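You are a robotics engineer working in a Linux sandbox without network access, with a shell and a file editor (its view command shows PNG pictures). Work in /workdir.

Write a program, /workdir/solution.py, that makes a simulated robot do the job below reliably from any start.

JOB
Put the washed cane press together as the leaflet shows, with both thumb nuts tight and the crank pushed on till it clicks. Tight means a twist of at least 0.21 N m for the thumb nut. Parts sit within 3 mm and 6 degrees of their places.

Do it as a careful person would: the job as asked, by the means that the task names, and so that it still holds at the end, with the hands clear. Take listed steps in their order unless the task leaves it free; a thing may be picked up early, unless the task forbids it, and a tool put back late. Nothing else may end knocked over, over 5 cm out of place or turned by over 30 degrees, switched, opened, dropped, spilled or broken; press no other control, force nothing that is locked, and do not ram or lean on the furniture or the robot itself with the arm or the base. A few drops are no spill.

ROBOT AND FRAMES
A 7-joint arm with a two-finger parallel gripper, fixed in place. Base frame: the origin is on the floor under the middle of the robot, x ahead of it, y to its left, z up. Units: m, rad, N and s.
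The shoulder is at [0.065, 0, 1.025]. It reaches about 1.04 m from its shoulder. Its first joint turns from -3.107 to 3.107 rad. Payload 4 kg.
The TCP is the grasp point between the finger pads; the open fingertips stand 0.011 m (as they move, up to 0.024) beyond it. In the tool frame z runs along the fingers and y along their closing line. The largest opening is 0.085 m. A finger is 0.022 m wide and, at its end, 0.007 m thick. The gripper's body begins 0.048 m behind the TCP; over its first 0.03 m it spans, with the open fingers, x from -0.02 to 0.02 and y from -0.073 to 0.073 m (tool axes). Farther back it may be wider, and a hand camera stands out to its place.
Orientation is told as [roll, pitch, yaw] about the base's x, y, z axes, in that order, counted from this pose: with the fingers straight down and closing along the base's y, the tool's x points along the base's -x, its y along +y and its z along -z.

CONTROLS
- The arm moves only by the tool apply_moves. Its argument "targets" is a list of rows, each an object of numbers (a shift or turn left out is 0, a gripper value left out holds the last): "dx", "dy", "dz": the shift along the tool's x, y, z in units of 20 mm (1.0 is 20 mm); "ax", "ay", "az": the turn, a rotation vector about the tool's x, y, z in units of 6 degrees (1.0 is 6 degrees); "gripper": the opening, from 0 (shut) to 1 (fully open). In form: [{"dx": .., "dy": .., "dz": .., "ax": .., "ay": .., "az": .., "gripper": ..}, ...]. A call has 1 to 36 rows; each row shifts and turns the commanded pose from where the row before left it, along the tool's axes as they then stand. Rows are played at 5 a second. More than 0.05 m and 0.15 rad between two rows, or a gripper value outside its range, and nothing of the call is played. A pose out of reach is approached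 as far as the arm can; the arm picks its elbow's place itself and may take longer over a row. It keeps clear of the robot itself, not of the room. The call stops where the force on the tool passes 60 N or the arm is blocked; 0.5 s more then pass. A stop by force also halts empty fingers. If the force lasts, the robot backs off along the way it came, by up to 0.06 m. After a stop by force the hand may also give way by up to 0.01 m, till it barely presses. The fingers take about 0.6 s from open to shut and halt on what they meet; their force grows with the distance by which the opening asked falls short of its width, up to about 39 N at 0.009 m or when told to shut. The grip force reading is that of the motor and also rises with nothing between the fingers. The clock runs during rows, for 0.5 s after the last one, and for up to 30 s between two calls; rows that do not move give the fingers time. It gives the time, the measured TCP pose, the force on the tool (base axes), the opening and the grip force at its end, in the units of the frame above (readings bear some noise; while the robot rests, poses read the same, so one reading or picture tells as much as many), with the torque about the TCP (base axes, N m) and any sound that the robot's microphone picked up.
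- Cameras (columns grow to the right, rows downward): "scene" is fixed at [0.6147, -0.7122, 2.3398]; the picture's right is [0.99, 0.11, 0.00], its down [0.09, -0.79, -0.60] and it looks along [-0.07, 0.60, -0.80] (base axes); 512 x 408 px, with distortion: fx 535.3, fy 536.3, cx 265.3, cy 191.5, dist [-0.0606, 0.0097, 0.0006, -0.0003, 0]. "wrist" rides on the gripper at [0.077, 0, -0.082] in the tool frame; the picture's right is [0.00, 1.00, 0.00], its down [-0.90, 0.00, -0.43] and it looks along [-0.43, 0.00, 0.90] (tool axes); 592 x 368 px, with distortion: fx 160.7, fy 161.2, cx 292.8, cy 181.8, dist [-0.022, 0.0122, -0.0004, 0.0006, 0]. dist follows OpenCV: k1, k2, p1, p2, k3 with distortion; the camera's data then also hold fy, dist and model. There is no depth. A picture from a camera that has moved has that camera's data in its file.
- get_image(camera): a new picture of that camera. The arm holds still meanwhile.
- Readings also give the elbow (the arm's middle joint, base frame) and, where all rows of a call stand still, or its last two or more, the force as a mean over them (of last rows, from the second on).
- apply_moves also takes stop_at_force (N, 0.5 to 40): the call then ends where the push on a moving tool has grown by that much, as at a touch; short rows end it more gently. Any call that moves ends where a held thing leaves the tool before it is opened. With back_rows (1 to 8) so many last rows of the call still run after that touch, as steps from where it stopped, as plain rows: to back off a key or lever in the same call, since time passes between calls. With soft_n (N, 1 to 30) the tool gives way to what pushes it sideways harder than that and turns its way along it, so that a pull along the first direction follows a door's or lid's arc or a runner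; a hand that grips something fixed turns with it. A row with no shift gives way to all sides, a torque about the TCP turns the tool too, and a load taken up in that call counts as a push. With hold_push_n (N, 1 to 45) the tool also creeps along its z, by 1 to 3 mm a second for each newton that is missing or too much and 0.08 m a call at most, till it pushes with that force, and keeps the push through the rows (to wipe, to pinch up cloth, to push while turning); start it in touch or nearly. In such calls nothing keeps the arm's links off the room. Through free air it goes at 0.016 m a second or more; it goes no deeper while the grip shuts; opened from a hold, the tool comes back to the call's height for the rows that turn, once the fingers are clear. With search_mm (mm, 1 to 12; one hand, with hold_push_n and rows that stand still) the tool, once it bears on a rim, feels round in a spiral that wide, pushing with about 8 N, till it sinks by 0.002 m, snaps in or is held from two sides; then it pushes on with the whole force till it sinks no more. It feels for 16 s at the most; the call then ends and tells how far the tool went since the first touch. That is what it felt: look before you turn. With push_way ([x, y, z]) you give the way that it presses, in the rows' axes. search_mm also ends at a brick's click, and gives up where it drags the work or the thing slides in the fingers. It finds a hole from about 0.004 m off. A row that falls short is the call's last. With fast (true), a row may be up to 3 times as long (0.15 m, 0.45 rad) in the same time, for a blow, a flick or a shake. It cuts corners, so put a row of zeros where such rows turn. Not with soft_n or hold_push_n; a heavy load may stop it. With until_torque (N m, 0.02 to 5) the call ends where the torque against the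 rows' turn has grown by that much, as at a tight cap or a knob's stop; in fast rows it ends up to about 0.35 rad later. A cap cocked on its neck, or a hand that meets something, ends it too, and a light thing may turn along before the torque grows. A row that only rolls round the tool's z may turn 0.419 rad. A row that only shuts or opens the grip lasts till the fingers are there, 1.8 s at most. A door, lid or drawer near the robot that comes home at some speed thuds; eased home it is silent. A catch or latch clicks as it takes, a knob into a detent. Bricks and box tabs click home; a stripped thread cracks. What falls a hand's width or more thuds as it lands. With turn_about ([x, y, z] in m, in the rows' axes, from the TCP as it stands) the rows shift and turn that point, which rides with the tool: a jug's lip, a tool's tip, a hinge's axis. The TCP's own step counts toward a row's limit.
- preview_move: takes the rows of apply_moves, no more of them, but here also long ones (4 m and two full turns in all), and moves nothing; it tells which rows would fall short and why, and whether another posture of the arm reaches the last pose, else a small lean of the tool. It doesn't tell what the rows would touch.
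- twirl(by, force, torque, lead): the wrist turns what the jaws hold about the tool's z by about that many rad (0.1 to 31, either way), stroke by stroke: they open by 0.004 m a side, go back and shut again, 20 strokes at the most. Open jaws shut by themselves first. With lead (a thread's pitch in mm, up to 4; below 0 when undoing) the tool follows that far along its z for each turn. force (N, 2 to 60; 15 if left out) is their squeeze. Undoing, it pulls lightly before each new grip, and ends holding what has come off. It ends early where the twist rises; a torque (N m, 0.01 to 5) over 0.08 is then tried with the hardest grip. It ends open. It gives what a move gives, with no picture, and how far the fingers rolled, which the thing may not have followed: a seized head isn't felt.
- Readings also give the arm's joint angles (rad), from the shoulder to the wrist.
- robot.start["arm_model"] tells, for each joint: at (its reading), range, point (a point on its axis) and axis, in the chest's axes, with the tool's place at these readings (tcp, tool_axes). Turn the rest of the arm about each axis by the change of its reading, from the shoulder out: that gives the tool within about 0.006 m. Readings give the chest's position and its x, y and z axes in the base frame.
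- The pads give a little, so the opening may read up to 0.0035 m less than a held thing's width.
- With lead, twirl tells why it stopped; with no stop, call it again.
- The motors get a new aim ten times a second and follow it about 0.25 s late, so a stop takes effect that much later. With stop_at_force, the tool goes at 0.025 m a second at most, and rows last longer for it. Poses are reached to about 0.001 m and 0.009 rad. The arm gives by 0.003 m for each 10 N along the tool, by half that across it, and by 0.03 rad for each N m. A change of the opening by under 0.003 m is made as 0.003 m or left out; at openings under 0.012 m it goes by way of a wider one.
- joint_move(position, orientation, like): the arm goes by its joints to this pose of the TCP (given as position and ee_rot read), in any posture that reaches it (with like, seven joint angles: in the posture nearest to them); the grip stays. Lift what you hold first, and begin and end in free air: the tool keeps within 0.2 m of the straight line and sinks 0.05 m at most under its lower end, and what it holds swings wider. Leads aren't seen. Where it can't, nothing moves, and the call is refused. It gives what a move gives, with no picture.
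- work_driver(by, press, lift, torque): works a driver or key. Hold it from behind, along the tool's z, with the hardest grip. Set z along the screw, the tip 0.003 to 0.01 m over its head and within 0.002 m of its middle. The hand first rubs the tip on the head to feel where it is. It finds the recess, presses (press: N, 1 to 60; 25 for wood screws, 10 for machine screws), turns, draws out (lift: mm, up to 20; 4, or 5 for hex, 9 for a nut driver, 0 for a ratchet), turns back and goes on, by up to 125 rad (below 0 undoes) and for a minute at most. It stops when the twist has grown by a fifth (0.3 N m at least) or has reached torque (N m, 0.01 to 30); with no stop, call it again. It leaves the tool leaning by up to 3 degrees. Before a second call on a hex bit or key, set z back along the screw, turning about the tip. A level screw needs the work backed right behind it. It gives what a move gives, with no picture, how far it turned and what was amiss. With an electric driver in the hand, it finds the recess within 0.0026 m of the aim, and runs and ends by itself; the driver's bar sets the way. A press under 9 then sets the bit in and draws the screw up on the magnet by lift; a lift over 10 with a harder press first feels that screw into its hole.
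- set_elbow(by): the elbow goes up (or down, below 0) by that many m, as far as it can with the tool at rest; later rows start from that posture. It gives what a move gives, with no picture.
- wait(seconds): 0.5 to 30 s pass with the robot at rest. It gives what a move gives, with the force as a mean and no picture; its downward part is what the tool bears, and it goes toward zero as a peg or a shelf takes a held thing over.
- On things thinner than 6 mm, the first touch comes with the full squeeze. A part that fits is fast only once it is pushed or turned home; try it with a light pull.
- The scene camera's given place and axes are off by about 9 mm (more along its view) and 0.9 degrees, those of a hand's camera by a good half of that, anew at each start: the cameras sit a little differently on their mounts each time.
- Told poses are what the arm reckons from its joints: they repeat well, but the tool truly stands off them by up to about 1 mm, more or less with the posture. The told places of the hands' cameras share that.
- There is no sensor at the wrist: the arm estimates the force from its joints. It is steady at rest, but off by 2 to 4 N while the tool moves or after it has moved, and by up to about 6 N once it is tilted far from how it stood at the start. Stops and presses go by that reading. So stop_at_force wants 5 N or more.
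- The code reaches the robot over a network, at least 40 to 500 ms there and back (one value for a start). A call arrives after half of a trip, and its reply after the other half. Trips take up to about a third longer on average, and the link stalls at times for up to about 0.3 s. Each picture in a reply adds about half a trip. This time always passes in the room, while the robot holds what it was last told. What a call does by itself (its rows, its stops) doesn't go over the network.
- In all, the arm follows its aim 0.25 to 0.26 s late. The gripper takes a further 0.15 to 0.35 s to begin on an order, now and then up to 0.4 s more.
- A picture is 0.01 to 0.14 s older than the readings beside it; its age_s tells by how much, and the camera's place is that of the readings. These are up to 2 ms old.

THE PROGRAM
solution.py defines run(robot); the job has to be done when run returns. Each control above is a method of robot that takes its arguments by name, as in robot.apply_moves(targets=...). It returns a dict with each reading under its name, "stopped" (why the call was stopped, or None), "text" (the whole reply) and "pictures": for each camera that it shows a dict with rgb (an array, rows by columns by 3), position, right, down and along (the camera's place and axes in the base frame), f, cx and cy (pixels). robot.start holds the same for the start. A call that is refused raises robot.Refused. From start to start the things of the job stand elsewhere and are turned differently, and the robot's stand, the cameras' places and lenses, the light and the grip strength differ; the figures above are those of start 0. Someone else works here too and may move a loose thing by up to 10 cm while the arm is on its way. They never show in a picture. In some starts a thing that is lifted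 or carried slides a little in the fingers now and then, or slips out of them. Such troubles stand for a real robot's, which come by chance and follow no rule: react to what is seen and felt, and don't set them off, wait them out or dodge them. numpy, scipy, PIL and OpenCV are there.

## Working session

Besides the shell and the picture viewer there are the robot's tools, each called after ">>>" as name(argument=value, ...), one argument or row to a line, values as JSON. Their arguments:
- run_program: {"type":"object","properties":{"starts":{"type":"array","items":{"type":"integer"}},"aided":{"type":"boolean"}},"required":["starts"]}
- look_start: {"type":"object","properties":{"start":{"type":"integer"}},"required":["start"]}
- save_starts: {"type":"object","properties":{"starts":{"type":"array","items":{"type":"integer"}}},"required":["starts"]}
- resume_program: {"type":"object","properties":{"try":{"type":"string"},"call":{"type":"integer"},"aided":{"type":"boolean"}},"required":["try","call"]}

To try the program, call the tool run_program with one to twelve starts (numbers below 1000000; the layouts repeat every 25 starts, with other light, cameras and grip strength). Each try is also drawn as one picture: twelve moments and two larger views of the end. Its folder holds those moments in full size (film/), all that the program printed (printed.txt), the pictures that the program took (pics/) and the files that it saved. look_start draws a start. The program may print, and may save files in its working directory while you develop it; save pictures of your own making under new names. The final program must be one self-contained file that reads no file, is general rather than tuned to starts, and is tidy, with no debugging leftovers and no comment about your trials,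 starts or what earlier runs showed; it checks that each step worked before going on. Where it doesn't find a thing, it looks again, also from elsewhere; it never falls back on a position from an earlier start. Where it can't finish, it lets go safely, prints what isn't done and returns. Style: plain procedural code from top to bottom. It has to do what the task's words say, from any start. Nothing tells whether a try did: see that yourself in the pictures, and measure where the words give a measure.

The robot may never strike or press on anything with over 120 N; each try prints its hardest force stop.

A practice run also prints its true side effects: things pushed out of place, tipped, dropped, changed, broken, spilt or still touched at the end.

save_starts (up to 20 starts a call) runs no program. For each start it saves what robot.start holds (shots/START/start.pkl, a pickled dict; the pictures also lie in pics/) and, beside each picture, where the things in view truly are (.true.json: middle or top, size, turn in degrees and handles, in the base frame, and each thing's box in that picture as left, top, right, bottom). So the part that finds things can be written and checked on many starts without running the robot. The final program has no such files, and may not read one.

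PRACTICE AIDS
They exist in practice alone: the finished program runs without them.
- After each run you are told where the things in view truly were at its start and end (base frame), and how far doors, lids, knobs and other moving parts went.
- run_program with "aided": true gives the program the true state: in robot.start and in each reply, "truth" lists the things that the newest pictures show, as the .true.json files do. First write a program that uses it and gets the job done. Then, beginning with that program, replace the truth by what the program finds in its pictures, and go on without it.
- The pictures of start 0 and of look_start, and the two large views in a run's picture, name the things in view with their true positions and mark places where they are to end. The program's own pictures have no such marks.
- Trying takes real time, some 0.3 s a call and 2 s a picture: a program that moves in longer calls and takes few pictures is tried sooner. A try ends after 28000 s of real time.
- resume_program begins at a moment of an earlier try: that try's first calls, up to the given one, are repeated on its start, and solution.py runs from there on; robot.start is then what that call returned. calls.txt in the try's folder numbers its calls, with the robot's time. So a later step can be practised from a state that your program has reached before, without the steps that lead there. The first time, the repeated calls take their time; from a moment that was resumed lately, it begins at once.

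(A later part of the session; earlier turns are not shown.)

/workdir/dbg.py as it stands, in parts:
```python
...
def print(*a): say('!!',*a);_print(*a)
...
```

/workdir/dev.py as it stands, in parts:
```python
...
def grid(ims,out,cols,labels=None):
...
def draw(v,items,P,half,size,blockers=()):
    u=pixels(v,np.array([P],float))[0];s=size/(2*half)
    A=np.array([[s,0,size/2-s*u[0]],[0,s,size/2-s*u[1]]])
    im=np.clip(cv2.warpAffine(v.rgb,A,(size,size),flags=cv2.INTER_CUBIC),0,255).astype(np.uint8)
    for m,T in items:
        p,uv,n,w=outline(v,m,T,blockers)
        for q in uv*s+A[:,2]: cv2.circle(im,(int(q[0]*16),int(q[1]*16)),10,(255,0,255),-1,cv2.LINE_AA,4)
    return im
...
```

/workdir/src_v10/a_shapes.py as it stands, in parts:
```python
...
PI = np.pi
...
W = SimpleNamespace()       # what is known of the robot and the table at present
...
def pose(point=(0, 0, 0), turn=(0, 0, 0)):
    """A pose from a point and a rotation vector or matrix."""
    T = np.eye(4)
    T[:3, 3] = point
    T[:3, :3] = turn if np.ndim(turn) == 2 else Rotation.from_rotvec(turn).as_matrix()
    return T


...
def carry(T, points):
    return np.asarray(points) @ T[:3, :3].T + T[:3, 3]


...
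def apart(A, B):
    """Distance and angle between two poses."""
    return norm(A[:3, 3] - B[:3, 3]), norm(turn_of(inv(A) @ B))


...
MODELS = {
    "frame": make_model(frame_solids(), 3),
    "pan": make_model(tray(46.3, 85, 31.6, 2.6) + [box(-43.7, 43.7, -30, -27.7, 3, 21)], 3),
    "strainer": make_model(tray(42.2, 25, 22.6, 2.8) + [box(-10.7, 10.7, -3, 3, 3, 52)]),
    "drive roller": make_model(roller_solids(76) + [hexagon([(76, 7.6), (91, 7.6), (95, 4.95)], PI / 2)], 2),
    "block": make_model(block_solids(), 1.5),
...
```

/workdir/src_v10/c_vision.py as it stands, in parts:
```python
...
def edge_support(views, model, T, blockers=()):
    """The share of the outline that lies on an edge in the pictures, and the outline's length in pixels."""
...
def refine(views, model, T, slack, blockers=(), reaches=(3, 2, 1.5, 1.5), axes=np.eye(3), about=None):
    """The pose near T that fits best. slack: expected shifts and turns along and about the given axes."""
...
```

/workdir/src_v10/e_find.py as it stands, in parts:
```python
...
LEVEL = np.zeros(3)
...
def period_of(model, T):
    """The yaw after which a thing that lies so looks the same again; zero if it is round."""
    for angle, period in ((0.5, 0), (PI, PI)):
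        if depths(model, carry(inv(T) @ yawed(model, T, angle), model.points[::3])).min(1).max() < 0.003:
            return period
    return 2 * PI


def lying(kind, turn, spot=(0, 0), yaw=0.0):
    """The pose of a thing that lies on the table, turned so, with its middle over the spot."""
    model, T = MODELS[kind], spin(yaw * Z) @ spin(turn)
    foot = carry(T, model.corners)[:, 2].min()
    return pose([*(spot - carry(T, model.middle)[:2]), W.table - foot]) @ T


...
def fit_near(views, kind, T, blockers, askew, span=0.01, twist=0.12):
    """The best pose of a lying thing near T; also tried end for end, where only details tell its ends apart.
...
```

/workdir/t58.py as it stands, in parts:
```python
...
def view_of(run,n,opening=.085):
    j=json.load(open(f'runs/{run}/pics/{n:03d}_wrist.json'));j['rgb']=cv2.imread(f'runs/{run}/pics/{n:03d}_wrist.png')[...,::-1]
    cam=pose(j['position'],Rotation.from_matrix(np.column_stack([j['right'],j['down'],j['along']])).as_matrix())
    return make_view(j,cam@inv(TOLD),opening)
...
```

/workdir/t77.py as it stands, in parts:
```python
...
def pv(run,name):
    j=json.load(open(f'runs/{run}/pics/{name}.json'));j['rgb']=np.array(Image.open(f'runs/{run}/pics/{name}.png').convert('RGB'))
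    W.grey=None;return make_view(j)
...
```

View /workdir/runs/057_start230/film.png

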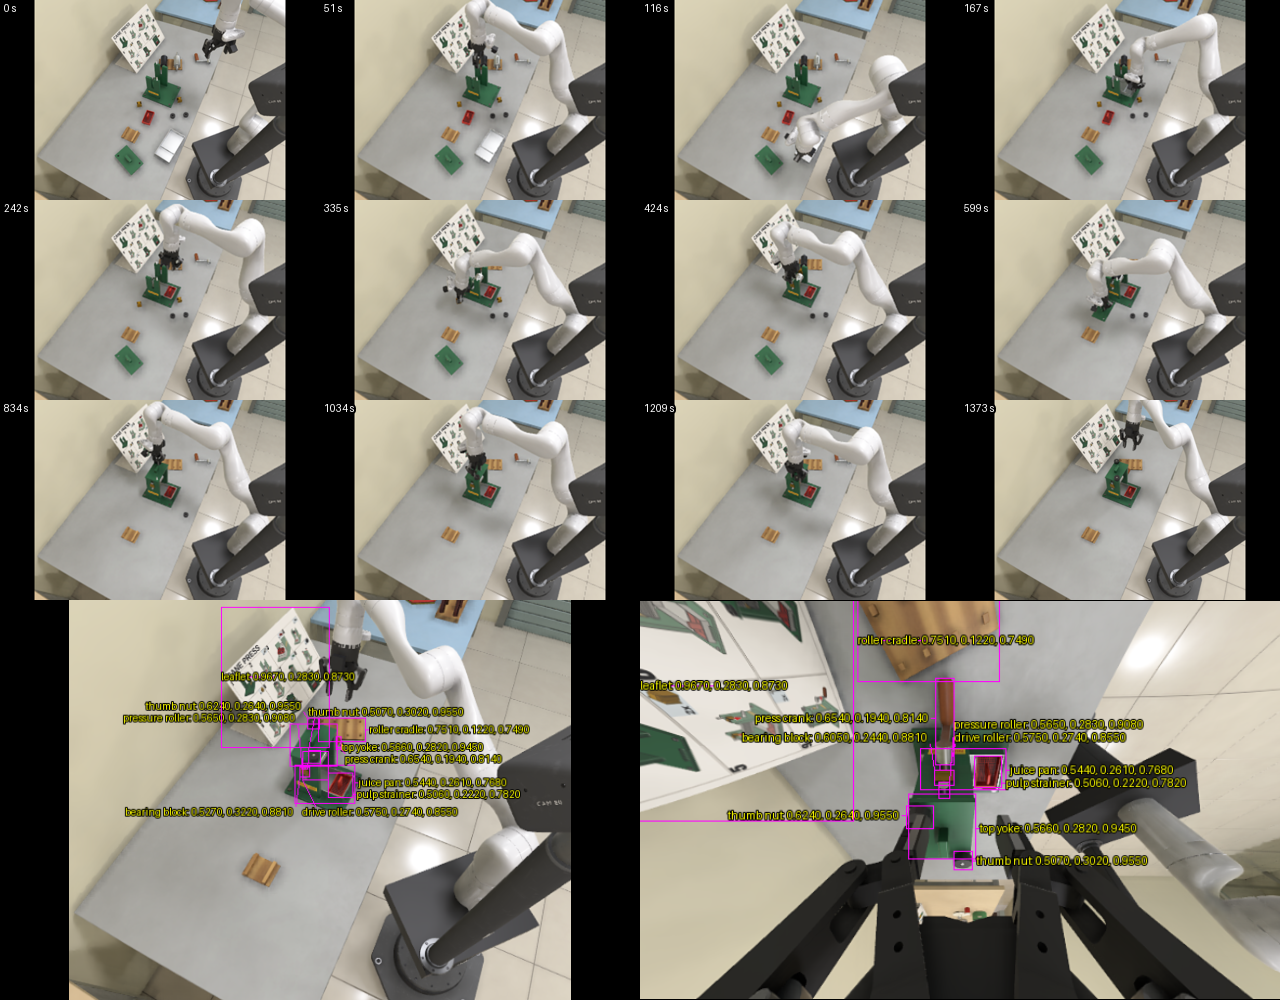

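>>> run_program(
  starts=[231,232,233,234,235,236,237,238,239,240],
)

```text
start 231: the program ran to its end; ended at 1275 s after 609 calls; force stops 0; side effects: none; picture: runs/058_start231/film.png
truly, at the start (base frame, m): juice pan middle [0.472, 0.49, 0.756], turned 118.0 degrees; pulp strainer middle [0.663, 0.423, 0.766], turned 9.0 degrees; drive roller middle [0.632, 0.174, 0.773], turned 78.0 degrees; bearing block middle [0.239, 0.303, 0.758], turned -26.0 degrees; bearing block middle [0.363, 0.288, 0.758], turned 61.0 degrees; pressure roller middle [0.716, 0.219, 0.773], turned 29.0 degrees; top yoke middle [0.332, 0.636, 0.766], turned 171.0 degrees; thumb nut middle [0.232, 0.47, 0.749], turned -62.0 degrees; thumb nut middle [0.087, 0.421, 0.749], turned 81.0 degrees; press crank middle [0.677, -0.011, 0.753], turned 35.0 degrees
truly, at the end (base frame, m): juice pan middle [0.51, 0.297, 0.768], turned -45.0 degrees; pulp strainer middle [0.471, 0.258, 0.782], turned -45.0 degrees; drive roller middle [0.539, 0.309, 0.855], turned -135.0 degrees; bearing block middle [0.569, 0.279, 0.881], turned -45.0 degrees; pressure roller middle [0.53, 0.319, 0.908], turned -135.0 degrees; top yoke middle [0.53, 0.319, 0.945], turned 135.0 degrees; thumb nut middle [0.472, 0.337, 0.955], turned -82.0 degrees; thumb nut middle [0.589, 0.299, 0.955], turned -7.0 degrees; press crank middle [0.619, 0.23, 0.814], turned 45.0 degrees; roller cradle middle [0.67, 0.202, 0.749], turned -70.0 degrees; leaflet middle [0.942, 0.293, 0.873], turned -35.0 degrees
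Setback: the nut left the fingers
Setback: the nut left the fingers
The press is put together.

start 232: the program ran to its end; ended at 1134 s after 518 calls; force stops 0; side effects: none; picture: runs/058_start232/film.png
truly, at the start (base frame, m): juice pan middle [0.378, 0.36, 0.756], turned -28.0 degrees; pulp strainer middle [0.618, 0.476, 0.766], turned 147.0 degrees; drive roller middle [0.676, 0.189, 0.773], turned 120.0 degrees; bearing block middle [0.534, 0.131, 0.758], turned -136.0 degrees; bearing block middle [0.566, 0.088, 0.758], turned 140.0 degrees; pressure roller middle [0.707, 0.279, 0.773], turned 71.0 degrees; top yoke middle [0.483, 0.668, 0.767], turned -42.0 degrees; thumb nut middle [0.245, 0.442, 0.749], turned -17.0 degrees; thumb nut middle [0.189, 0.397, 0.749], turned 15.0 degrees; press crank middle [0.663, -0.019, 0.753], turned 37.0 degrees
truly, at the end (base frame, m): juice pan middle [0.546, 0.332, 0.768], turned -45.0 degrees; pulp strainer middle [0.507, 0.292, 0.782], turned 135.0 degrees; drive roller middle [0.575, 0.345, 0.855], turned -135.0 degrees; bearing block middle [0.604, 0.315, 0.881], turned -45.0 degrees; bearing block middle [0.526, 0.393, 0.881], turned 135.0 degrees; pressure roller middle [0.565, 0.353, 0.908], turned 45.0 degrees; top yoke middle [0.566, 0.354, 0.945], turned -45.0 degrees; thumb nut middle [0.507, 0.373, 0.955], turned -47.0 degrees; thumb nut middle [0.624, 0.334, 0.955], turned -10.0 degrees; press crank middle [0.653, 0.264, 0.814], turned -135.0 degrees; roller cradle middle [0.685, 0.236, 0.749], turned -28.0 degrees; leaflet middle [0.957, 0.357, 0.873], turned -53.0 degrees
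The press is put together.

start 233: the program ran to its end; ended at 1208 s after 500 calls; force stops 0; side effects: none; picture: runs/058_start233/film.png
truly, at the start (base frame, m): juice pan middle [0.372, 0.398, 0.756], turned 137.0 degrees; pulp strainer middle [0.605, 0.57, 0.766], turned -61.0 degrees; drive roller middle [0.684, 0.134, 0.773], turned 89.0 degrees; bearing block middle [0.574, -0.075, 0.758], turned 161.0 degrees; bearing block middle [0.295, 0.476, 0.758], turned 7.0 degrees; pressure roller middle [0.758, 0.194, 0.773], turned 40.0 degrees; top yoke middle [0.37, 0.702, 0.77], turned -76.0 degrees; thumb nut middle [0.381, 0.237, 0.749], turned -127.0 degrees; thumb nut middle [0.246, 0.337, 0.749], turned -61.0 degrees; press crank middle [0.73, -0.05, 0.753], turned 47.0 degrees
truly, at the end (base frame, m): juice pan middle [0.51, 0.297, 0.768], turned -45.0 degrees; pulp strainer middle [0.471, 0.258, 0.782], turned -45.0 degrees; drive roller middle [0.54, 0.309, 0.855], turned -135.0 degrees; bearing block middle [0.569, 0.28, 0.881], turned -45.0 degrees; pressure roller middle [0.53, 0.318, 0.908], turned -135.0 degrees; top yoke middle [0.531, 0.317, 0.945], turned 135.0 degrees; thumb nut middle [0.589, 0.299, 0.955], turned -145.0 degrees; thumb nut middle [0.472, 0.337, 0.955], turned -89.0 degrees; press crank middle [0.618, 0.229, 0.814], turned -135.0 degrees; roller cradle middle [0.716, 0.169, 0.749], turned -59.0 degrees; leaflet middle [0.915, 0.346, 0.873], turned -52.0 degrees
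The press is put together.

start 234: the program ran to its end; ended at 1249 s after 570 calls; force stops 0; side effects: none; picture: runs/058_start234/film.png
truly, at the start (base frame, m): juice pan middle [0.329, 0.416, 0.756], turned 116.0 degrees; pulp strainer middle [0.637, 0.454, 0.766], turned -43.0 degrees; drive roller middle [0.608, 0.224, 0.773], turned 109.0 degrees; bearing block middle [0.207, 0.465, 0.758], turned -160.0 degrees; bearing block middle [0.42, 0.109, 0.758], turned 115.0 degrees; pressure roller middle [0.656, 0.306, 0.773], turned 60.0 degrees; top yoke middle [0.119, 0.711, 0.767], turned 130.0 degrees; thumb nut middle [0.32, 0.17, 0.749], turned 73.0 degrees; thumb nut middle [0.516, 0.556, 0.749], turned -157.0 degrees; press crank middle [0.724, 0.053, 0.753], turned 50.0 degrees
truly, at the end (base frame, m): juice pan middle [0.475, 0.333, 0.768], turned -45.0 degrees; pulp strainer middle [0.436, 0.293, 0.782], turned -45.0 degrees; drive roller middle [0.504, 0.345, 0.855], turned -135.0 degrees; bearing block middle [0.534, 0.315, 0.881], turned 135.0 degrees; pressure roller middle [0.494, 0.353, 0.908], turned 45.0 degrees; top yoke middle [0.496, 0.353, 0.945], turned -45.0 degrees; thumb nut middle [0.436, 0.373, 0.955], turned 73.0 degrees; thumb nut middle [0.554, 0.334, 0.955], turned -180.0 degrees; press crank middle [0.583, 0.264, 0.814], turned -135.0 degrees; roller cradle middle [0.626, 0.269, 0.749], turned -39.0 degrees; leaflet middle [0.932, 0.339, 0.873], turned -41.0 degrees
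Setback: the strainer left the fingers
The press is put together.

start 235: the program ran to its end; ended at 1282 s after 509 calls; force stops 0; side effects: none; picture: runs/058_start235/film.png
truly, at the start (base frame, m): juice pan middle [0.486, 0.486, 0.756], turned 89.0 degrees; pulp strainer middle [0.253, 0.367, 0.766], turned -165.0 degrees; drive roller middle [0.644, 0.181, 0.773], turned 116.0 degrees; bearing block middle [0.433, 0.168, 0.758], turned -56.0 degrees; bearing block middle [0.296, 0.267, 0.758], turned 2.0 degrees; pressure roller middle [0.681, 0.268, 0.773], turned 68.0 degrees; top yoke middle [0.219, 0.548, 0.766], turned 73.0 degrees; thumb nut middle [0.421, 0.649, 0.749], turned -163.0 degrees; thumb nut middle [0.119, 0.408, 0.749], turned 172.0 degrees; press crank middle [0.737, -0.038, 0.753], turned 8.0 degrees; roller cradle middle [0.657, 0.228, 0.749], turned -31.0 degrees
truly, at the end (base frame, m): juice pan middle [0.51, 0.296, 0.768], turned -45.0 degrees; pulp strainer middle [0.472, 0.257, 0.782], turned 135.0 degrees; drive roller middle [0.54, 0.309, 0.855], turned -135.0 degrees; bearing block middle [0.569, 0.28, 0.881], turned -45.0 degrees; pressure roller middle [0.53, 0.318, 0.908], turned 45.0 degrees; top yoke middle [0.53, 0.318, 0.945], turned -45.0 degrees; thumb nut middle [0.589, 0.299, 0.955], turned 144.0 degrees; thumb nut middle [0.472, 0.337, 0.955], turned 118.0 degrees; press crank middle [0.619, 0.229, 0.814], turned -135.0 degrees; roller cradle middle [0.656, 0.227, 0.749], turned -31.0 degrees; leaflet middle [0.863, 0.405, 0.873], turned -42.0 degrees
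The press is put together.

start 236: the program ran to its end; ended at 1360 s after 635 calls; force stops 0; side effects: none; picture: runs/058_start236/film.png
truly, at the start (base frame, m): juice pan middle [0.305, 0.249, 0.756], turned -152.0 degrees; pulp strainer middle [0.418, 0.389, 0.766], turned 46.0 degrees; drive roller middle [0.569, 0.116, 0.773], turned 69.0 degrees; bearing block middle [0.153, 0.508, 0.758], turned 97.0 degrees; bearing block middle [0.368, 0.126, 0.758], turned -84.0 degrees; pressure roller middle [0.658, 0.148, 0.773], turned 20.0 degrees; top yoke middle [0.208, 0.672, 0.767], turned -74.0 degrees; thumb nut middle [0.352, 0.441, 0.749], turned 85.0 degrees; thumb nut middle [0.46, 0.555, 0.749], turned 102.0 degrees; press crank middle [0.788, -0.012, 0.753], turned 37.0 degrees
truly, at the end (base frame, m): juice pan middle [0.509, 0.298, 0.768], turned -45.0 degrees; pulp strainer middle [0.47, 0.258, 0.782], turned -45.0 degrees; drive roller middle [0.54, 0.309, 0.855], turned -135.0 degrees; bearing block middle [0.569, 0.28, 0.881], turned -45.0 degrees; pressure roller middle [0.53, 0.318, 0.908], turned 45.0 degrees; top yoke middle [0.532, 0.318, 0.945], turned 135.0 degrees; thumb nut middle [0.472, 0.337, 0.955], turned 70.0 degrees; thumb nut middle [0.589, 0.299, 0.955], turned 31.0 degrees; press crank middle [0.619, 0.23, 0.814], turned -136.0 degrees; roller cradle middle [0.61, 0.138, 0.749], turned -78.0 degrees; leaflet middle [0.885, 0.246, 0.873], turned -43.0 degrees
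Setback: the nut left the fingers
The press is put together.

start 237: the program ran to its end; ended at 1223 s after 578 calls; force stops 0; side effects: none; picture: runs/058_start237/film.png
truly, at the start (base frame, m): juice pan middle [0.277, 0.473, 0.756], turned 135.0 degrees; pulp strainer middle [0.402, 0.556, 0.766], turned 148.0 degrees; drive roller middle [0.595, 0.242, 0.773], turned 106.0 degrees; bearing block middle [0.193, 0.544, 0.758], turned -88.0 degrees; bearing block middle [0.331, 0.197, 0.758], turned -159.0 degrees; pressure roller middle [0.647, 0.322, 0.773], turned 58.0 degrees; top yoke middle [0.33, 0.71, 0.77], turned -115.0 degrees; thumb nut middle [0.135, 0.411, 0.749], turned -144.0 degrees; thumb nut middle [0.223, 0.342, 0.749], turned 0.0 degrees; press crank middle [0.529, 0.119, 0.753], turned 61.0 degrees; roller cradle middle [0.616, 0.286, 0.749], turned -41.0 degrees
truly, at the end (base frame, m): juice pan middle [0.44, 0.367, 0.768], turned -45.0 degrees; pulp strainer middle [0.402, 0.327, 0.782], turned -45.0 degrees; drive roller middle [0.469, 0.38, 0.855], turned -135.0 degrees; bearing block middle [0.421, 0.428, 0.881], turned 135.0 degrees; bearing block middle [0.499, 0.351, 0.881], turned 135.0 degrees; pressure roller middle [0.459, 0.389, 0.908], turned 45.0 degrees; top yoke middle [0.46, 0.388, 0.945], turned 135.0 degrees; thumb nut middle [0.518, 0.37, 0.955], turned 168.0 degrees; thumb nut middle [0.401, 0.408, 0.955], turned -37.0 degrees; press crank middle [0.548, 0.3, 0.814], turned -136.0 degrees; roller cradle middle [0.615, 0.286, 0.749], turned -41.0 degrees; leaflet middle [0.752, 0.459, 0.873], turned -50.0 degrees
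Setback: the block left the fingers
The press is put together.

start 238: the program ran to its end; ended at 2042 s after 904 calls; force stops 0; side effects: none; picture: runs/058_start238/film.png
truly, at the start (base frame, m): juice pan middle [0.261, 0.343, 0.756], turned 118.0 degrees; pulp strainer middle [0.325, 0.514, 0.766], turned -71.0 degrees; drive roller middle [0.653, 0.174, 0.773], turned 97.0 degrees; bearing block middle [0.21, 0.483, 0.758], turned 176.0 degrees; bearing block middle [0.344, 0.208, 0.758], turned 31.0 degrees; pressure roller middle [0.717, 0.244, 0.773], turned 48.0 degrees; top yoke middle [0.246, 0.669, 0.77], turned 90.0 degrees; thumb nut middle [0.538, 0.58, 0.749], turned 117.0 degrees; thumb nut middle [0.127, 0.441, 0.749], turned -13.0 degrees; press crank middle [0.754, 0.032, 0.753], turned 37.0 degrees
truly, at the end (base frame, m): juice pan middle [0.474, 0.332, 0.768], turned -45.0 degrees; pulp strainer middle [0.435, 0.293, 0.782], turned 135.0 degrees; drive roller middle [0.504, 0.344, 0.855], turned -135.0 degrees; bearing block middle [0.456, 0.393, 0.881], turned 135.0 degrees; bearing block middle [0.534, 0.314, 0.881], turned -45.0 degrees; pressure roller middle [0.495, 0.354, 0.908], turned 45.0 degrees; top yoke middle [0.495, 0.354, 0.945], turned -45.0 degrees; thumb nut middle [0.554, 0.334, 0.955], turned 95.0 degrees; thumb nut middle [0.436, 0.373, 0.955], turned -81.0 degrees; press crank middle [0.584, 0.266, 0.814], turned 45.0 degrees; roller cradle middle [0.679, 0.213, 0.749], turned -51.0 degrees; leaflet middle [0.864, 0.343, 0.873], turned -46.0 degrees
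Setback: the yoke isn't seen clearly
Setback: the yoke isn't seen clearly
Setback: the yoke isn't seen clearly
Setback: the yoke isn't seen clearly
Setback: the yoke isn't seen clearly
Setback: the yoke isn't seen clearly
Setback: the yoke left the fingers
Setback: the nut left the fingers
The press is put together.

start 239: the program ran to its end; ended at 1181 s after 526 calls; force stops 0; side effects: none; picture: runs/058_start239/film.png
truly, at the start (base frame, m): juice pan middle [0.223, 0.397, 0.756], turned 12.0 degrees; pulp strainer middle [0.473, 0.599, 0.766], turned -42.0 degrees; drive roller middle [0.516, 0.209, 0.773], turned 98.0 degrees; bearing block middle [0.405, 0.5, 0.758], turned 4.0 degrees; bearing block middle [0.325, 0.249, 0.758], turned -150.0 degrees; pressure roller middle [0.579, 0.28, 0.773], turned 49.0 degrees; top yoke middle [0.267, 0.677, 0.77], turned -29.0 degrees; thumb nut middle [0.191, 0.576, 0.749], turned 79.0 degrees; thumb nut middle [0.376, 0.551, 0.749], turned -52.0 degrees; press crank middle [0.591, 0.009, 0.753], turned 58.0 degrees
truly, at the end (base frame, m): juice pan middle [0.439, 0.367, 0.768], turned -45.0 degrees; pulp strainer middle [0.4, 0.328, 0.782], turned -45.0 degrees; drive roller middle [0.468, 0.379, 0.855], turned -135.0 degrees; bearing block middle [0.499, 0.35, 0.881], turned 135.0 degrees; pressure roller middle [0.459, 0.389, 0.908], turned 45.0 degrees; top yoke middle [0.46, 0.389, 0.945], turned 135.0 degrees; thumb nut middle [0.401, 0.408, 0.955], turned 16.0 degrees; thumb nut middle [0.518, 0.37, 0.955], turned -77.0 degrees; press crank middle [0.548, 0.3, 0.814], turned 45.0 degrees; roller cradle middle [0.542, 0.249, 0.749], turned -50.0 degrees; leaflet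 middle [0.802, 0.388, 0.873], turned -31.0 degrees
The press is put together.

start 240: the program ran to its end; ended at 1239 s after 550 calls; force stops 0; side effects: none; picture: runs/058_start240/film.png
truly, at the start (base frame, m): juice pan middle [0.284, 0.348, 0.756], turned 130.0 degrees; pulp strainer middle [0.51, 0.525, 0.766], turned -106.0 degrees; drive roller middle [0.662, 0.186, 0.773], turned 109.0 degrees; bearing block middle [0.492, 0.1, 0.758], turned 57.0 degrees; bearing block middle [0.532, 0.221, 0.758], turned 105.0 degrees; pressure roller middle [0.709, 0.268, 0.773], turned 60.0 degrees; top yoke middle [0.181, 0.653, 0.77], turned 14.0 degrees; thumb nut middle [0.198, 0.387, 0.749], turned -48.0 degrees; thumb nut middle [0.178, 0.477, 0.749], turned -102.0 degrees; press crank middle [0.68, -0.013, 0.753], turned 28.0 degrees
truly, at the end (base frame, m): juice pan middle [0.474, 0.333, 0.768], turned -44.0 degrees; pulp strainer middle [0.436, 0.293, 0.782], turned 135.0 degrees; drive roller middle [0.504, 0.344, 0.855], turned -135.0 degrees; bearing block middle [0.533, 0.315, 0.881], turned 135.0 degrees; pressure roller middle [0.495, 0.355, 0.908], turned -135.0 degrees; top yoke middle [0.495, 0.354, 0.945], turned -45.0 degrees; thumb nut middle [0.436, 0.373, 0.955], turned -89.0 degrees; thumb nut middle [0.554, 0.334, 0.955], turned -152.0 degrees; press crank middle [0.584, 0.265, 0.814], turned 45.0 degrees; roller cradle middle [0.679, 0.231, 0.749], turned -39.0 degrees; leaflet middle [0.899, 0.323, 0.873], turned -48.0 degrees
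The press is put together.
```

View /workdir/runs/058_start238/film.png

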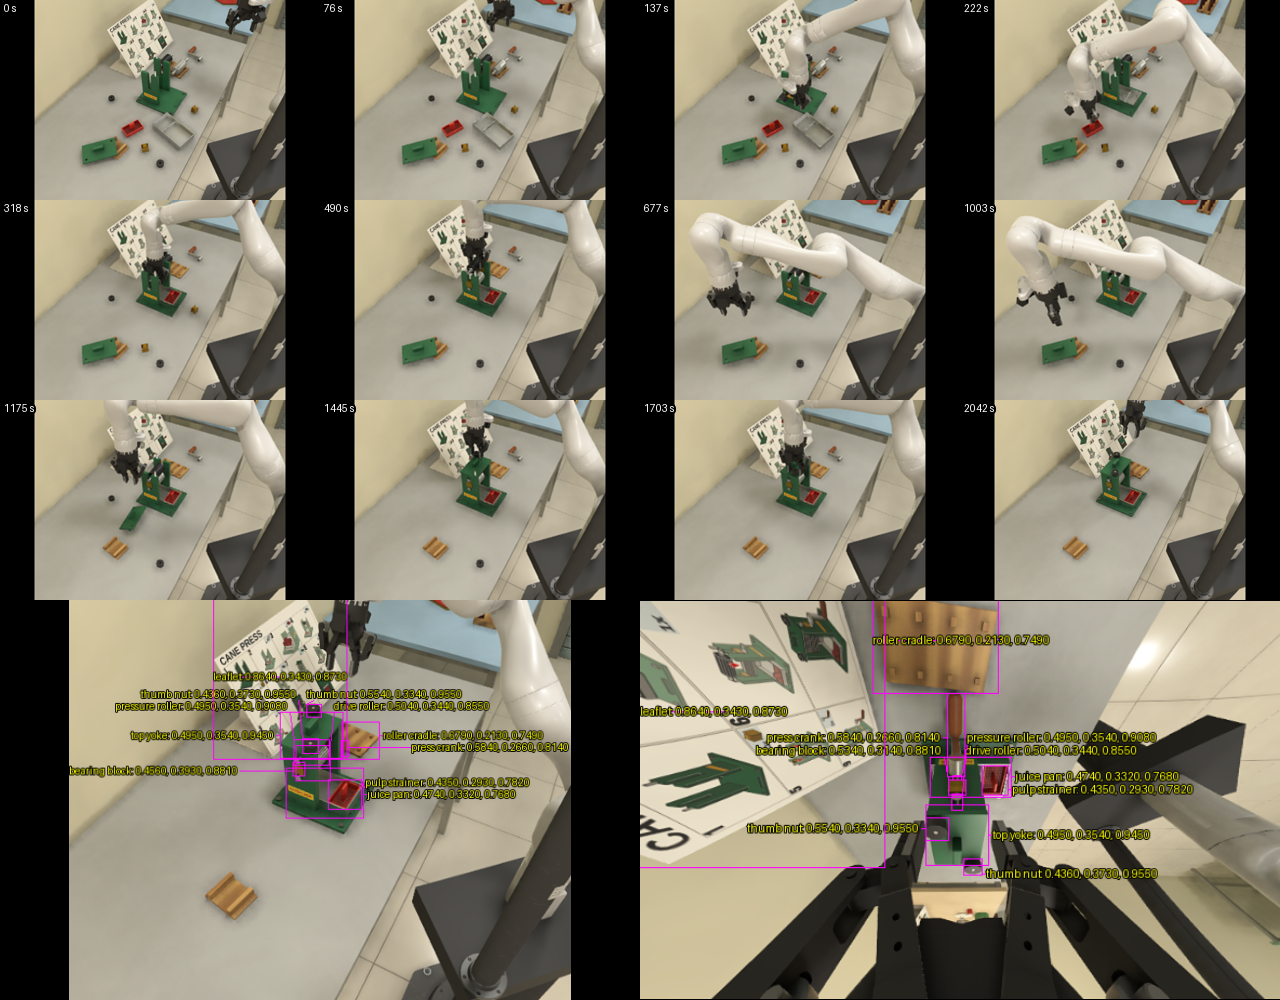

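```bash
cd /workdir && ls runs/058_start238/pics | wc -l && ls runs/058_start238/pics | grep png | tr '\n' ' ' | sed 's/_wrist.png//g' && echo && cat t77.py && cat dbg.py && cat t63.py && cat build.py
```

```text
314
000_scene.png 000 005 009 013 017 021 025 029 032 036 040 043 050 058 065 070 079 084 087 101 105 112 118 126 130 135 143 147 154 159 167 170 176 186 190 197 200 208 212 217 225 229 236 239 247 251 256 265 269 275 281 289 292 298 305 309 316 321 327 333 340 346 351 355 358 364 370 376 383 389 394 397 401 406 410 417 423 429 434 441 446 449 452 458 464 469 475 481 488 493 496 499 505 511 517 523 528 535 540 543 546 552 558 564 570 576 580 586 589 592 597 602 609 612 620 627 632 638 644 649 657 660 665 672 676 681 684 690 697 703 708 714 717 725 728 733 740 796 802 806 814 817 822 829 883 889 892 898 903 911 914 919 928 940 953 965 
from dev import *
from PIL import Image
def pv(run,name):
    j=json.load(open(f'runs/{run}/pics/{name}.json'));j['rgb']=np.array(Image.open(f'runs/{run}/pics/{name}.png').convert('RGB'))
    W.grey=None;return make_view(j)
if __name__=='__main__':
    ims=[]
    for run,P in(('049_start204',[.581,.125,.755]),('049_start194',[.63,.174,.751])):
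        names=[f.split('/')[-1][:-4] for f in sorted(glob.glob(f'runs/{run}/pics/*wrist.png'))][-3:]
        for n in names: ims.append(draw(pv(run,n),[],P,40,400))
    grid(ims,'v/g1.png',3)
import pickle,copy,base64
np.set_printoptions(suppress=True)
LOG=[];OUT=[]
NAME={'yoke':'top yoke','strainer':'pulp strainer','crank':'press crank','pan':'juice pan','block':'bearing block','nut':'thumb nut','cradle':'roller cradle'}
def say(*a): OUT.append(' '.join(map(str,a)))
_print=print
def print(*a): say('!!',*a);_print(*a)
class Spy:
    def __init__(s,r): s.r=r;s.start=r.start;s.Refused=r.Refused;s.n=0;s.truth=None;s.loud=False
    def __getattr__(s,name):
        def call(**k):
            s.n+=1
            try: r=getattr(s.r,name)(**k)
            except s.Refused as e:
                s.n-=1;say('!! refused',name,e,np.round(W.reply['joint angles'],2),np.round(k.get('like',0),2));raise
            if name=='get_image':
                s.pic=r['pictures'][k['camera']];s.truth=r.get('truth')
            if r['stopped'] or name in('twirl',) or 'heard' in r or 'hold_push_n' in k or s.loud:
                say('  #%d'%s.n,name,{a:b for a,b in k.items() if a not in('targets','like','push_way','position','orientation')},(r['stopped'] or '')[:70],r['force'],{a:b for a,b in r.items() if a not in s.start and a not in('truth','mean force') and not a.startswith(('joints allow','stopped in'))})
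            return r
        return call
def wrap(name):
    def deco(f):
        old=globals()[name];globals()[name]=lambda *a,**k:f(old,*a,**k)
    return deco
@wrap('look')
def _(old):
    v=old();v.k=len(LOG)
    LOG.append(dict(n=W.robot.n,pic=W.robot.pic,tool=W.tool,opening=W.opening,truth=W.robot.truth,fits=[],mount=W.mount,grey=W.grey,frame=getattr(W,'frame',None),
        things=[(t.kind,t.pose) for t in W.things if t is not W.held],held=(W.held.kind,W.in_hand) if W.held else None))
    return v
def f6(T): return str((T[:3,3]*1e3).round(1).tolist())+str(np.degrees(turn_of(T)).round(1).tolist())
def err(kind,T):
    ts=[t for t in W.robot.truth or [] if t['name']==NAME.get(kind,kind)]
    if not ts or T is None: return '-'
    c=carry(T,MODELS[kind].middle);t=min(ts,key=lambda t:norm(t['centre']-c))
    return 'err%s tilt %s'%(((c-t['centre'])@W.frame[:3,:3]*1e3).round(1).tolist(),t['tilt'])
@wrap('see_held')
def _(old,view,*a):
    before=W.in_hand;g=W.gripped;r=old(view,*a);LOG[view.k]['fits'].append((W.held.kind,view.tool@W.in_hand));m=MODELS[W.held.kind].middle
    say('  held[%d] #%d %.2f %s'%(view.k,W.robot.n,r,'moved' if g is W.gripped else 'WIDE'),((carry(W.in_hand,m)-carry(before,m))*1e3).round(1).tolist(),np.degrees(turn_of(W.in_hand@inv(before))).round(1).tolist(),'open %.1f'%(W.opening*1e3),err(W.held.kind,view.tool@W.in_hand));return r
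@wrap('see_frame')
def _(old,view):
    r=old(view);LOG[view.k]['fits'].append(('frame',r))
    if apart(r,W.frame)[0]>.0015: say('  frame[%d]'%view.k,f6(inv(W.frame)@r))
    return r
@wrap('find_plan')
def _(old,thing,goals):
    r=old(thing,goals)
    say('  plan',thing.kind,None if r is None else ((r[0].point*1e3).round().tolist(),'w %.0f/%.0f'%(r[0].width*1e3,r[0].opening*1e3),r[0].closing.round(1).tolist(),'lean %.0f/%.0f'%(np.degrees(lean_of(thing.pose@r[0].pose)),np.degrees(lean_of(r[1].pose@r[0].pose))),r[1].seat,f6(inv(W.frame)@r[1].pose)));return r
@wrap('see_shaft')
def _(old):
    r=old();say('  shaft roll %.1f'%np.degrees(r));return r
@wrap('search')
def _(old,views,things,strayed,near=None):
    old(views,things,strayed,near)
    for t in things: t.score=.3 if t.pose is None else likeness(best_views(views,t.kind,t.pose,solid_things(t),4),t.kind,t.pose,solid_things(t))
    if strayed: say('  found at',[None if t.pose is None else ((carry(inv(W.frame),middle_of(t))*1e3).round().tolist(),round(np.degrees(np.arccos(np.clip(t.pose[2,2],-1,1))))) for t in things])
    say('  search',[getattr(v,'k',None) for v in views],near is not None,[(t.kind[:6]+'*'*int(t.askew),float(round(t.score,2))) for t in things])
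@wrap('close_in')
def _(old,thing,grip):
    k=len(LOG);r=old(thing,grip);say('  close_in[%d..%d]'%(k,len(LOG)-1),r,err(thing.kind,thing.pose));return r
@wrap('has_moved')
def _(old,view,thing):
    r=old(view,thing)
    if r: say('  moved[%d]'%view.k,thing.kind,err(thing.kind,thing.pose))
    return r
@wrap('bring')
def _(old,goal):
    n,t=W.robot.n,W.reply['t'];T=within_reach(pose((goal.entry+.015)*goal.out)@goal.pose@inv(W.in_hand));kind=W.held.kind;thing=W.held
    try: old(goal)
    except Setback:
        say('!! lost at',None if thing.lost_at is None else (carry(inv(W.frame),thing.lost_at)*1e3).round());raise
    q=posture(W.tool);d=apart(W.tool,T)
    say('  bring #%d..%d %.1fs off %.1f mm %.1f deg dq %.2f'%(n,W.robot.n,W.reply['t']-t,d[0]*1e3,np.degrees(d[1]),9 if q is None else np.abs(q-W.reply['joint angles']).max()))
@wrap('put')
def _(old,goal):
    r=old(goal);say('  put',f6(inv(r)@W.tool@W.in_hand));return r
@wrap('shows_seated')
def _(old,views,thing,target):
    r=old(views,thing,target)
    if thing.pose is None: say('  seated[%d]'%views[-1].k,r,'0.0 none');return r
    for v in views: LOG[v.k]['fits'].append((thing.kind,thing.pose))
    say('  seated[%d]'%views[-1].k,r,'%.2f'%edge_support(views,MODELS[thing.kind],thing.pose,solid_things(thing))[0],f6(inv(target)@thing.pose),err(thing.kind,thing.pose));return r
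@wrap('see_crank')
def _(old,thing):
    r=old(thing)
    if r is None: say('  crank[%d] none'%(len(LOG)-1));return r
    LOG[-1]['fits'].append((thing.kind,thing.pose));say('  crank[%d] %.1f mm %.1f deg'%(len(LOG)-1,r[0]*1e3,np.degrees(r[1])),err(thing.kind,thing.pose));return r
@wrap('do_step')
def _(old,kind,number):
    state(kind);return old(kind,number)
def state(tag):
    d={k:v for k,v in vars(W).items() if k not in('robot','reply')}
    d['things']=[altered(t,views=[]) for t in W.things];d['held']=None
    pickle.dump(d,open(f'state_{W.robot.n}.pkl','wb'));say('==',tag,W.robot.n,'t',W.reply['t'])
def tell(name):
    for t in W.robot.truth or []:
        if name in t['name']: say('  TRUTH',t['name'],(carry(inv(W.frame),t['centre'])*1e3).round(1),round(t['yaw']-np.degrees(turn_of(W.frame)[2])),t['tilt'],t['foot_top_z'])
def restore(robot,n):
    vars(W).update(pickle.loads(base64.b64decode(STATE)));W.robot=Spy(robot);W.robot.n=n;note(robot.start)
    W.knocks=0;W.front=getattr(W,'front',-.288);W.grey=getattr(W,'grey',None)
    for t in W.things: t.lost_at=getattr(t,'lost_at',None);t.askew=getattr(t,'askew',False);t.confirmed=False;t.mistaken=[];t.misses=[];t.views=[]
def dump(): pickle.dump(LOG,open('log.pkl','wb'));open('log.txt','w').write('\n'.join(OUT)+'\n')
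@wrap('run')
def _(old,robot):
    try:
        old(Spy(robot));state('end')
    finally: dump()
from dev import *
import dev
G=dev._g
def setup(run,k):
    L=pickle.load(open(f'runs/{run}/log.pkl','rb'))
    fs=sorted(glob.glob(f'runs/{run}/state_*.pkl'),key=lambda f:int(f.split('_')[-1][:-4]))
    f=[f for f in fs if int(f.split('_')[-1][:-4])<=L[k]['n']][-1]
    vars(W).update(pickle.load(open(f,'rb')));W.held=None;W.front=-.288
    for t in W.things: t.mistaken=[];t.misses=[];t.views=[]
    if len(L[k]['things'])==len(W.things):
        for t,(kind,T) in zip(W.things,L[k]['things']): t.pose=T
    return lambda *ks:[make_view(L[j]['pic'],L[j]['tool'],L[j]['opening']) for j in ks]
if __name__=='__main__':
    V=setup('044_start179',88);views=V(88,89)
    nut=[t for t in all_of('nut') if t.pose is None][0]
    b=solid_things();true=np.array([.556,.161,.755])
    top=top_view(views,W.table+.012,b)
    region=(norm(GRID-true[:2],axis=2)<.18).astype(np.float32)
    for turn in LOOKS['nut'].rests:
        print(turn,[((carry(T,MODELS['nut'].middle)-true)*1e3).round()[:2].tolist() for T in likely_spots(top,'nut',turn,region,4)])
    for lift,askew in((0,False),(.006,False),(.01,True)):
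      for vs in (views,V(94,95)):
        T=fit_near(vs,'nut',pose(lift*Z)@lying('nut',PI*X,true[:2]),b,askew)
        print(lift,((carry(T,MODELS['nut'].middle)-true)*1e3).round(1),edge_support(vs,MODELS['nut'],T,b),colour_fill(vs,'nut',T,b))
    T=fit_near(views,'nut',pose(.01*Z)@lying('nut',PI*X,true[:2]),b,True)
    ims=[]
    for v in views:
        ims+=[draw(v,[],true,24,290),draw(v,[(MODELS['nut'],T)],true,24,290,b),draw(altered(v,rgb=np.dstack([255*colour_map(v,c) for c in('black','brass','wood')])),[],true,24,290)]
    grid(ims,'v/g1.png',3)
import sys,glob,base64
# build.py [extra files]: solution.py = src/*.py + extras (a .pkl is embedded as STATE)
out=''.join(open(f).read() for f in sorted(glob.glob('/workdir/src/*.py')))
for f in sys.argv[1:]: out+='\n\n'+('STATE=%r'%base64.b64encode(open(f,'rb').read()) if f.endswith('.pkl') else open(f).read())
open('/workdir/solution.py','w').write(out)
```

```bash
cd /workdir && awk '$1>=235 && $1<=345 {printf "%s:%s ", $1, substr($4,1,5)} END {print ""}' runs/058_start238/calls.txt && cat dev.py | head -50 && cat runs/058_start238/pics/305_wrist.json | head -c 700 && cat > t89.py <<'E'
from t77 import *
run='058_start238'
names=sys.argv[1:]
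grid([draw(pv(run,n+'_wrist'),[],[.246,.669,.77],110,320) for n in names],'v/g1.png',4)
E
python t89.py 251 256 265 269 275 281 289 292 298 305 309 316
```

```text
235:get_i 236:apply 237:joint 238:apply 239:apply 240:wait 241:get_i 242:apply 243:apply 244:apply 245:wait 246:get_i 247:apply 248:apply 249:apply 250:apply 251:apply 252:apply 253:wait 254:get_i 255:apply 256:wait 257:get_i 258:apply 259:apply 260:apply 261:wait 262:get_i 263:apply 264:apply 265:apply 266:apply 267:apply 268:wait 269:get_i 270:apply 271:apply 272:wait 273:get_i 274:apply 275:joint 276:apply 277:apply 278:wait 279:get_i 280:apply 281:apply 282:apply 283:wait 284:get_i 285:apply 286:joint 287:apply 288:apply 289:wait 290:get_i 291:apply 292:joint 293:apply 294:apply 295:wait 296:get_i 297:apply 298:joint 299:apply 300:apply 301:wait 302:get_i 303:apply 304:joint 305:apply 306:apply 307:wait 308:get_i 309:apply 310:apply 311:joint 312:wait 313:get_i 314:joint 315:wait 316:get_i 317:joint 318:wait 319:get_i 320:joint 321:apply 322:apply 323:wait 324:get_i 325:apply 326:joint 327:apply 328:apply 329:wait 330:get_i 331:apply 332:joint 333:apply 334:apply 335:wait 336:get_i 337:apply 338:joint 339:apply 340:apply 341:wait 342:get_i 343:apply 344:joint 345:apply 
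import pickle,json,glob,sys,time
import numpy as np, cv2
def load(*parts):
    g={}
    for f in sorted(glob.glob('/workdir/src/*.py')):
        exec(compile(open(f).read(),f,'exec'),g)
    return g
_g=load();globals().update({k:v for k,v in _g.items() if not k.startswith('__')})
def grid(ims,out,cols,labels=None):
    h=max(i.shape[0] for i in ims);w=max(i.shape[1] for i in ims)
    rows=(len(ims)+cols-1)//cols
    M=np.zeros((rows*h,cols*w,3),np.uint8)
    for k,i in enumerate(ims):
        i=np.ascontiguousarray(np.clip(i,0,255).astype(np.uint8)[...,::-1])
        if labels: cv2.putText(i,str(labels[k]),(3,16),0,0.5,(255,0,255),2)
        M[k//cols*h:k//cols*h+i.shape[0],k%cols*w:k%cols*w+i.shape[1]]=i
    cv2.imwrite(out,M)
def draw(v,items,P,half,size,blockers=()):
    u=pixels(v,np.array([P],float))[0];s=size/(2*half)
    A=np.array([[s,0,size/2-s*u[0]],[0,s,size/2-s*u[1]]])
    im=np.clip(cv2.warpAffine(v.rgb,A,(size,size),flags=cv2.INTER_CUBIC),0,255).astype(np.uint8)
    for m,T in items:
        p,uv,n,w=outline(v,m,T,blockers)
        for q in uv*s+A[:,2]: cv2.circle(im,(int(q[0]*16),int(q[1]*16)),10,(255,0,255),-1,cv2.LINE_AA,4)
    return im
def truth(s): return json.load(open(f'/workdir/shots/{s%25}/pics/000_scene.true.json'))['things']
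NOM=pose([.07688,0,-.0815],[-.3488,-.349,1.5428])
{"position": [0.5486, 0.2987, 0.9996], "right": [-0.7078, -0.7064, -0.003], "down": [-0.6363, 0.6356, 0.4372], "along": [-0.307, 0.3114, -0.8994], "f": 160.7, "cx": 292.8, "cy": 181.8, "fy": 161.2, "dist": [-0.022, 0.0122, -0.0004, 0.0006, 0], "model": "radial", "age_s": 0.049}
```

View /workdir/v/g1.png

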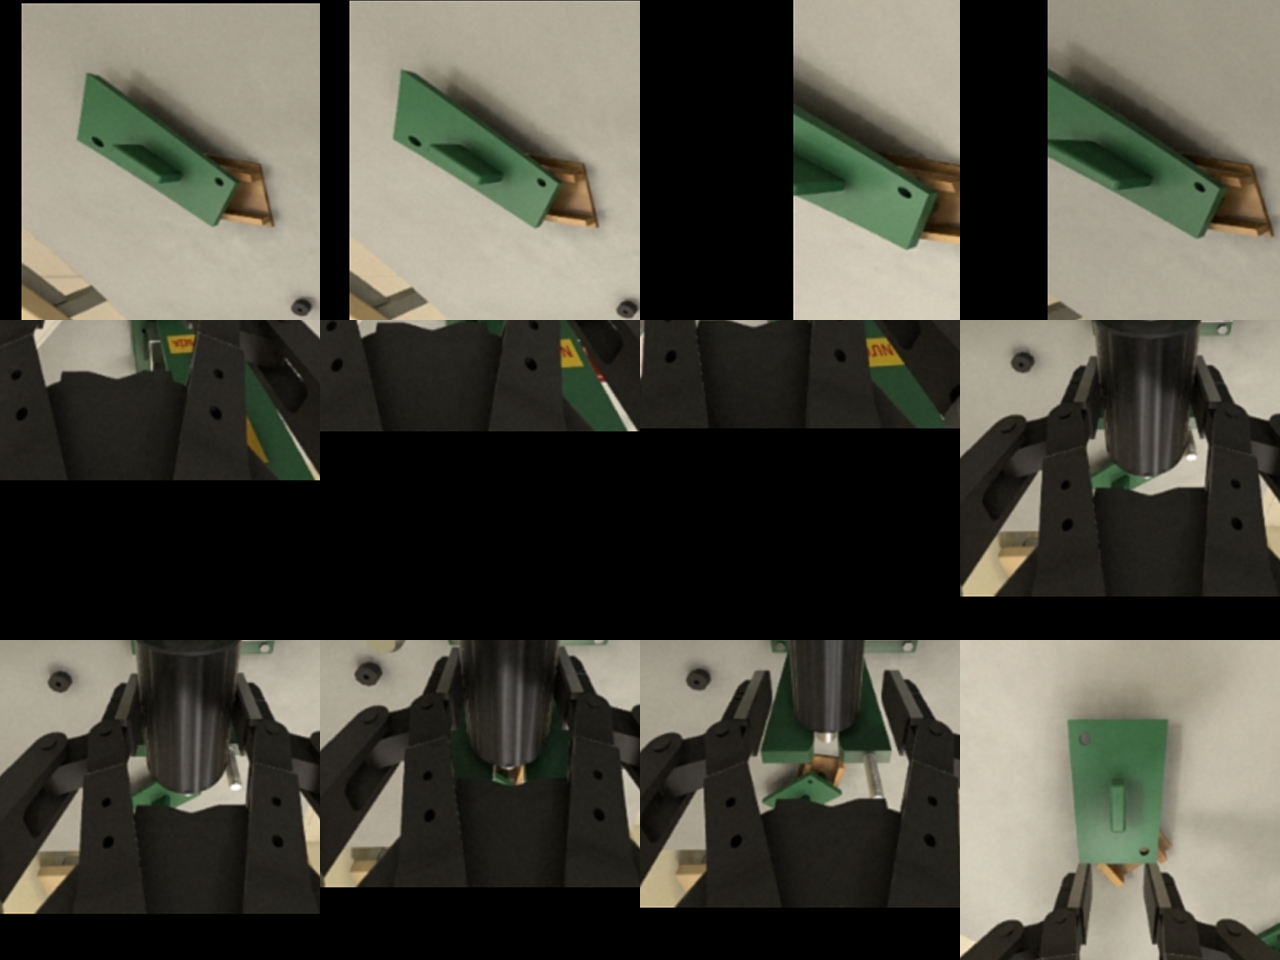

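```bash
cd /workdir && cat > t90.py <<'E'
from t77 import *
np.set_printoptions(suppress=True,precision=1)
run='058_start238';W.table=.74
V=lambda n:pv(run,f'{n}_wrist')
m=MODELS['yoke']
T=pose([0,0,.004])@lying('yoke',LEVEL,np.array([.246,.669]),PI/2)
T=refine([V(n) for n in(316,321,327)],m,T,[.005]*3+[.1]*3,reaches=(5,4,3,2,1.5,1.5))
views=[]
for n in (316,321,327,333,340,364,370,376,383,389):
    views=views[-6:]+[V(n)]
    N=fit_near(views,'yoke',T,[],False,.008,.05)
    d,a=apart(T,N)
    print(n,'period %.1f'%period_of(m,T),'moved %.1f mm, turned %.1f deg'%(d*1e3,np.degrees(a)),'tilt %.1f'%np.degrees(np.arccos(N[2,2])),carry(N,m.middle)*1e3,'support %.3f'%edge_support(views,m,N)[0])
    T=N
E
python t90.py
```

```text
316 period 6.3 moved 0.3 mm, turned 0.4 deg tilt 2.7 [243.4 666.9 763.7] support 0.806
321 period 6.3 moved 0.4 mm, turned 180.0 deg tilt 2.8 [243.9 666.8 763.7] support 0.728
327 period 6.3 moved 0.1 mm, turned 0.1 deg tilt 2.9 [243.7 666.8 763.7] support 0.739
333 period 6.3 moved 0.1 mm, turned 0.4 deg tilt 2.8 [243.7 666.8 763.7] support 0.740
340 period 6.3 moved 0.0 mm, turned 0.0 deg tilt 2.8 [243.7 666.8 763.7] support 0.746
364 period 6.3 moved 0.1 mm, turned 0.0 deg tilt 2.8 [243.6 666.8 763.6] support 0.746
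370 period 6.3 moved 0.0 mm, turned 0.0 deg tilt 2.8 [243.6 666.8 763.6] support 0.748
376 period 6.3 moved 0.1 mm, turned 180.0 deg tilt 2.7 [243.7 666.8 763.6] support 0.751
383 period 6.3 moved 0.1 mm, turned 180.0 deg tilt 2.6 [243.6 666.8 763.6] support 0.775
389 period 6.3 moved 0.1 mm, turned 180.0 deg tilt 2.6 [243.6 666.8 763.5] support 0.778
```

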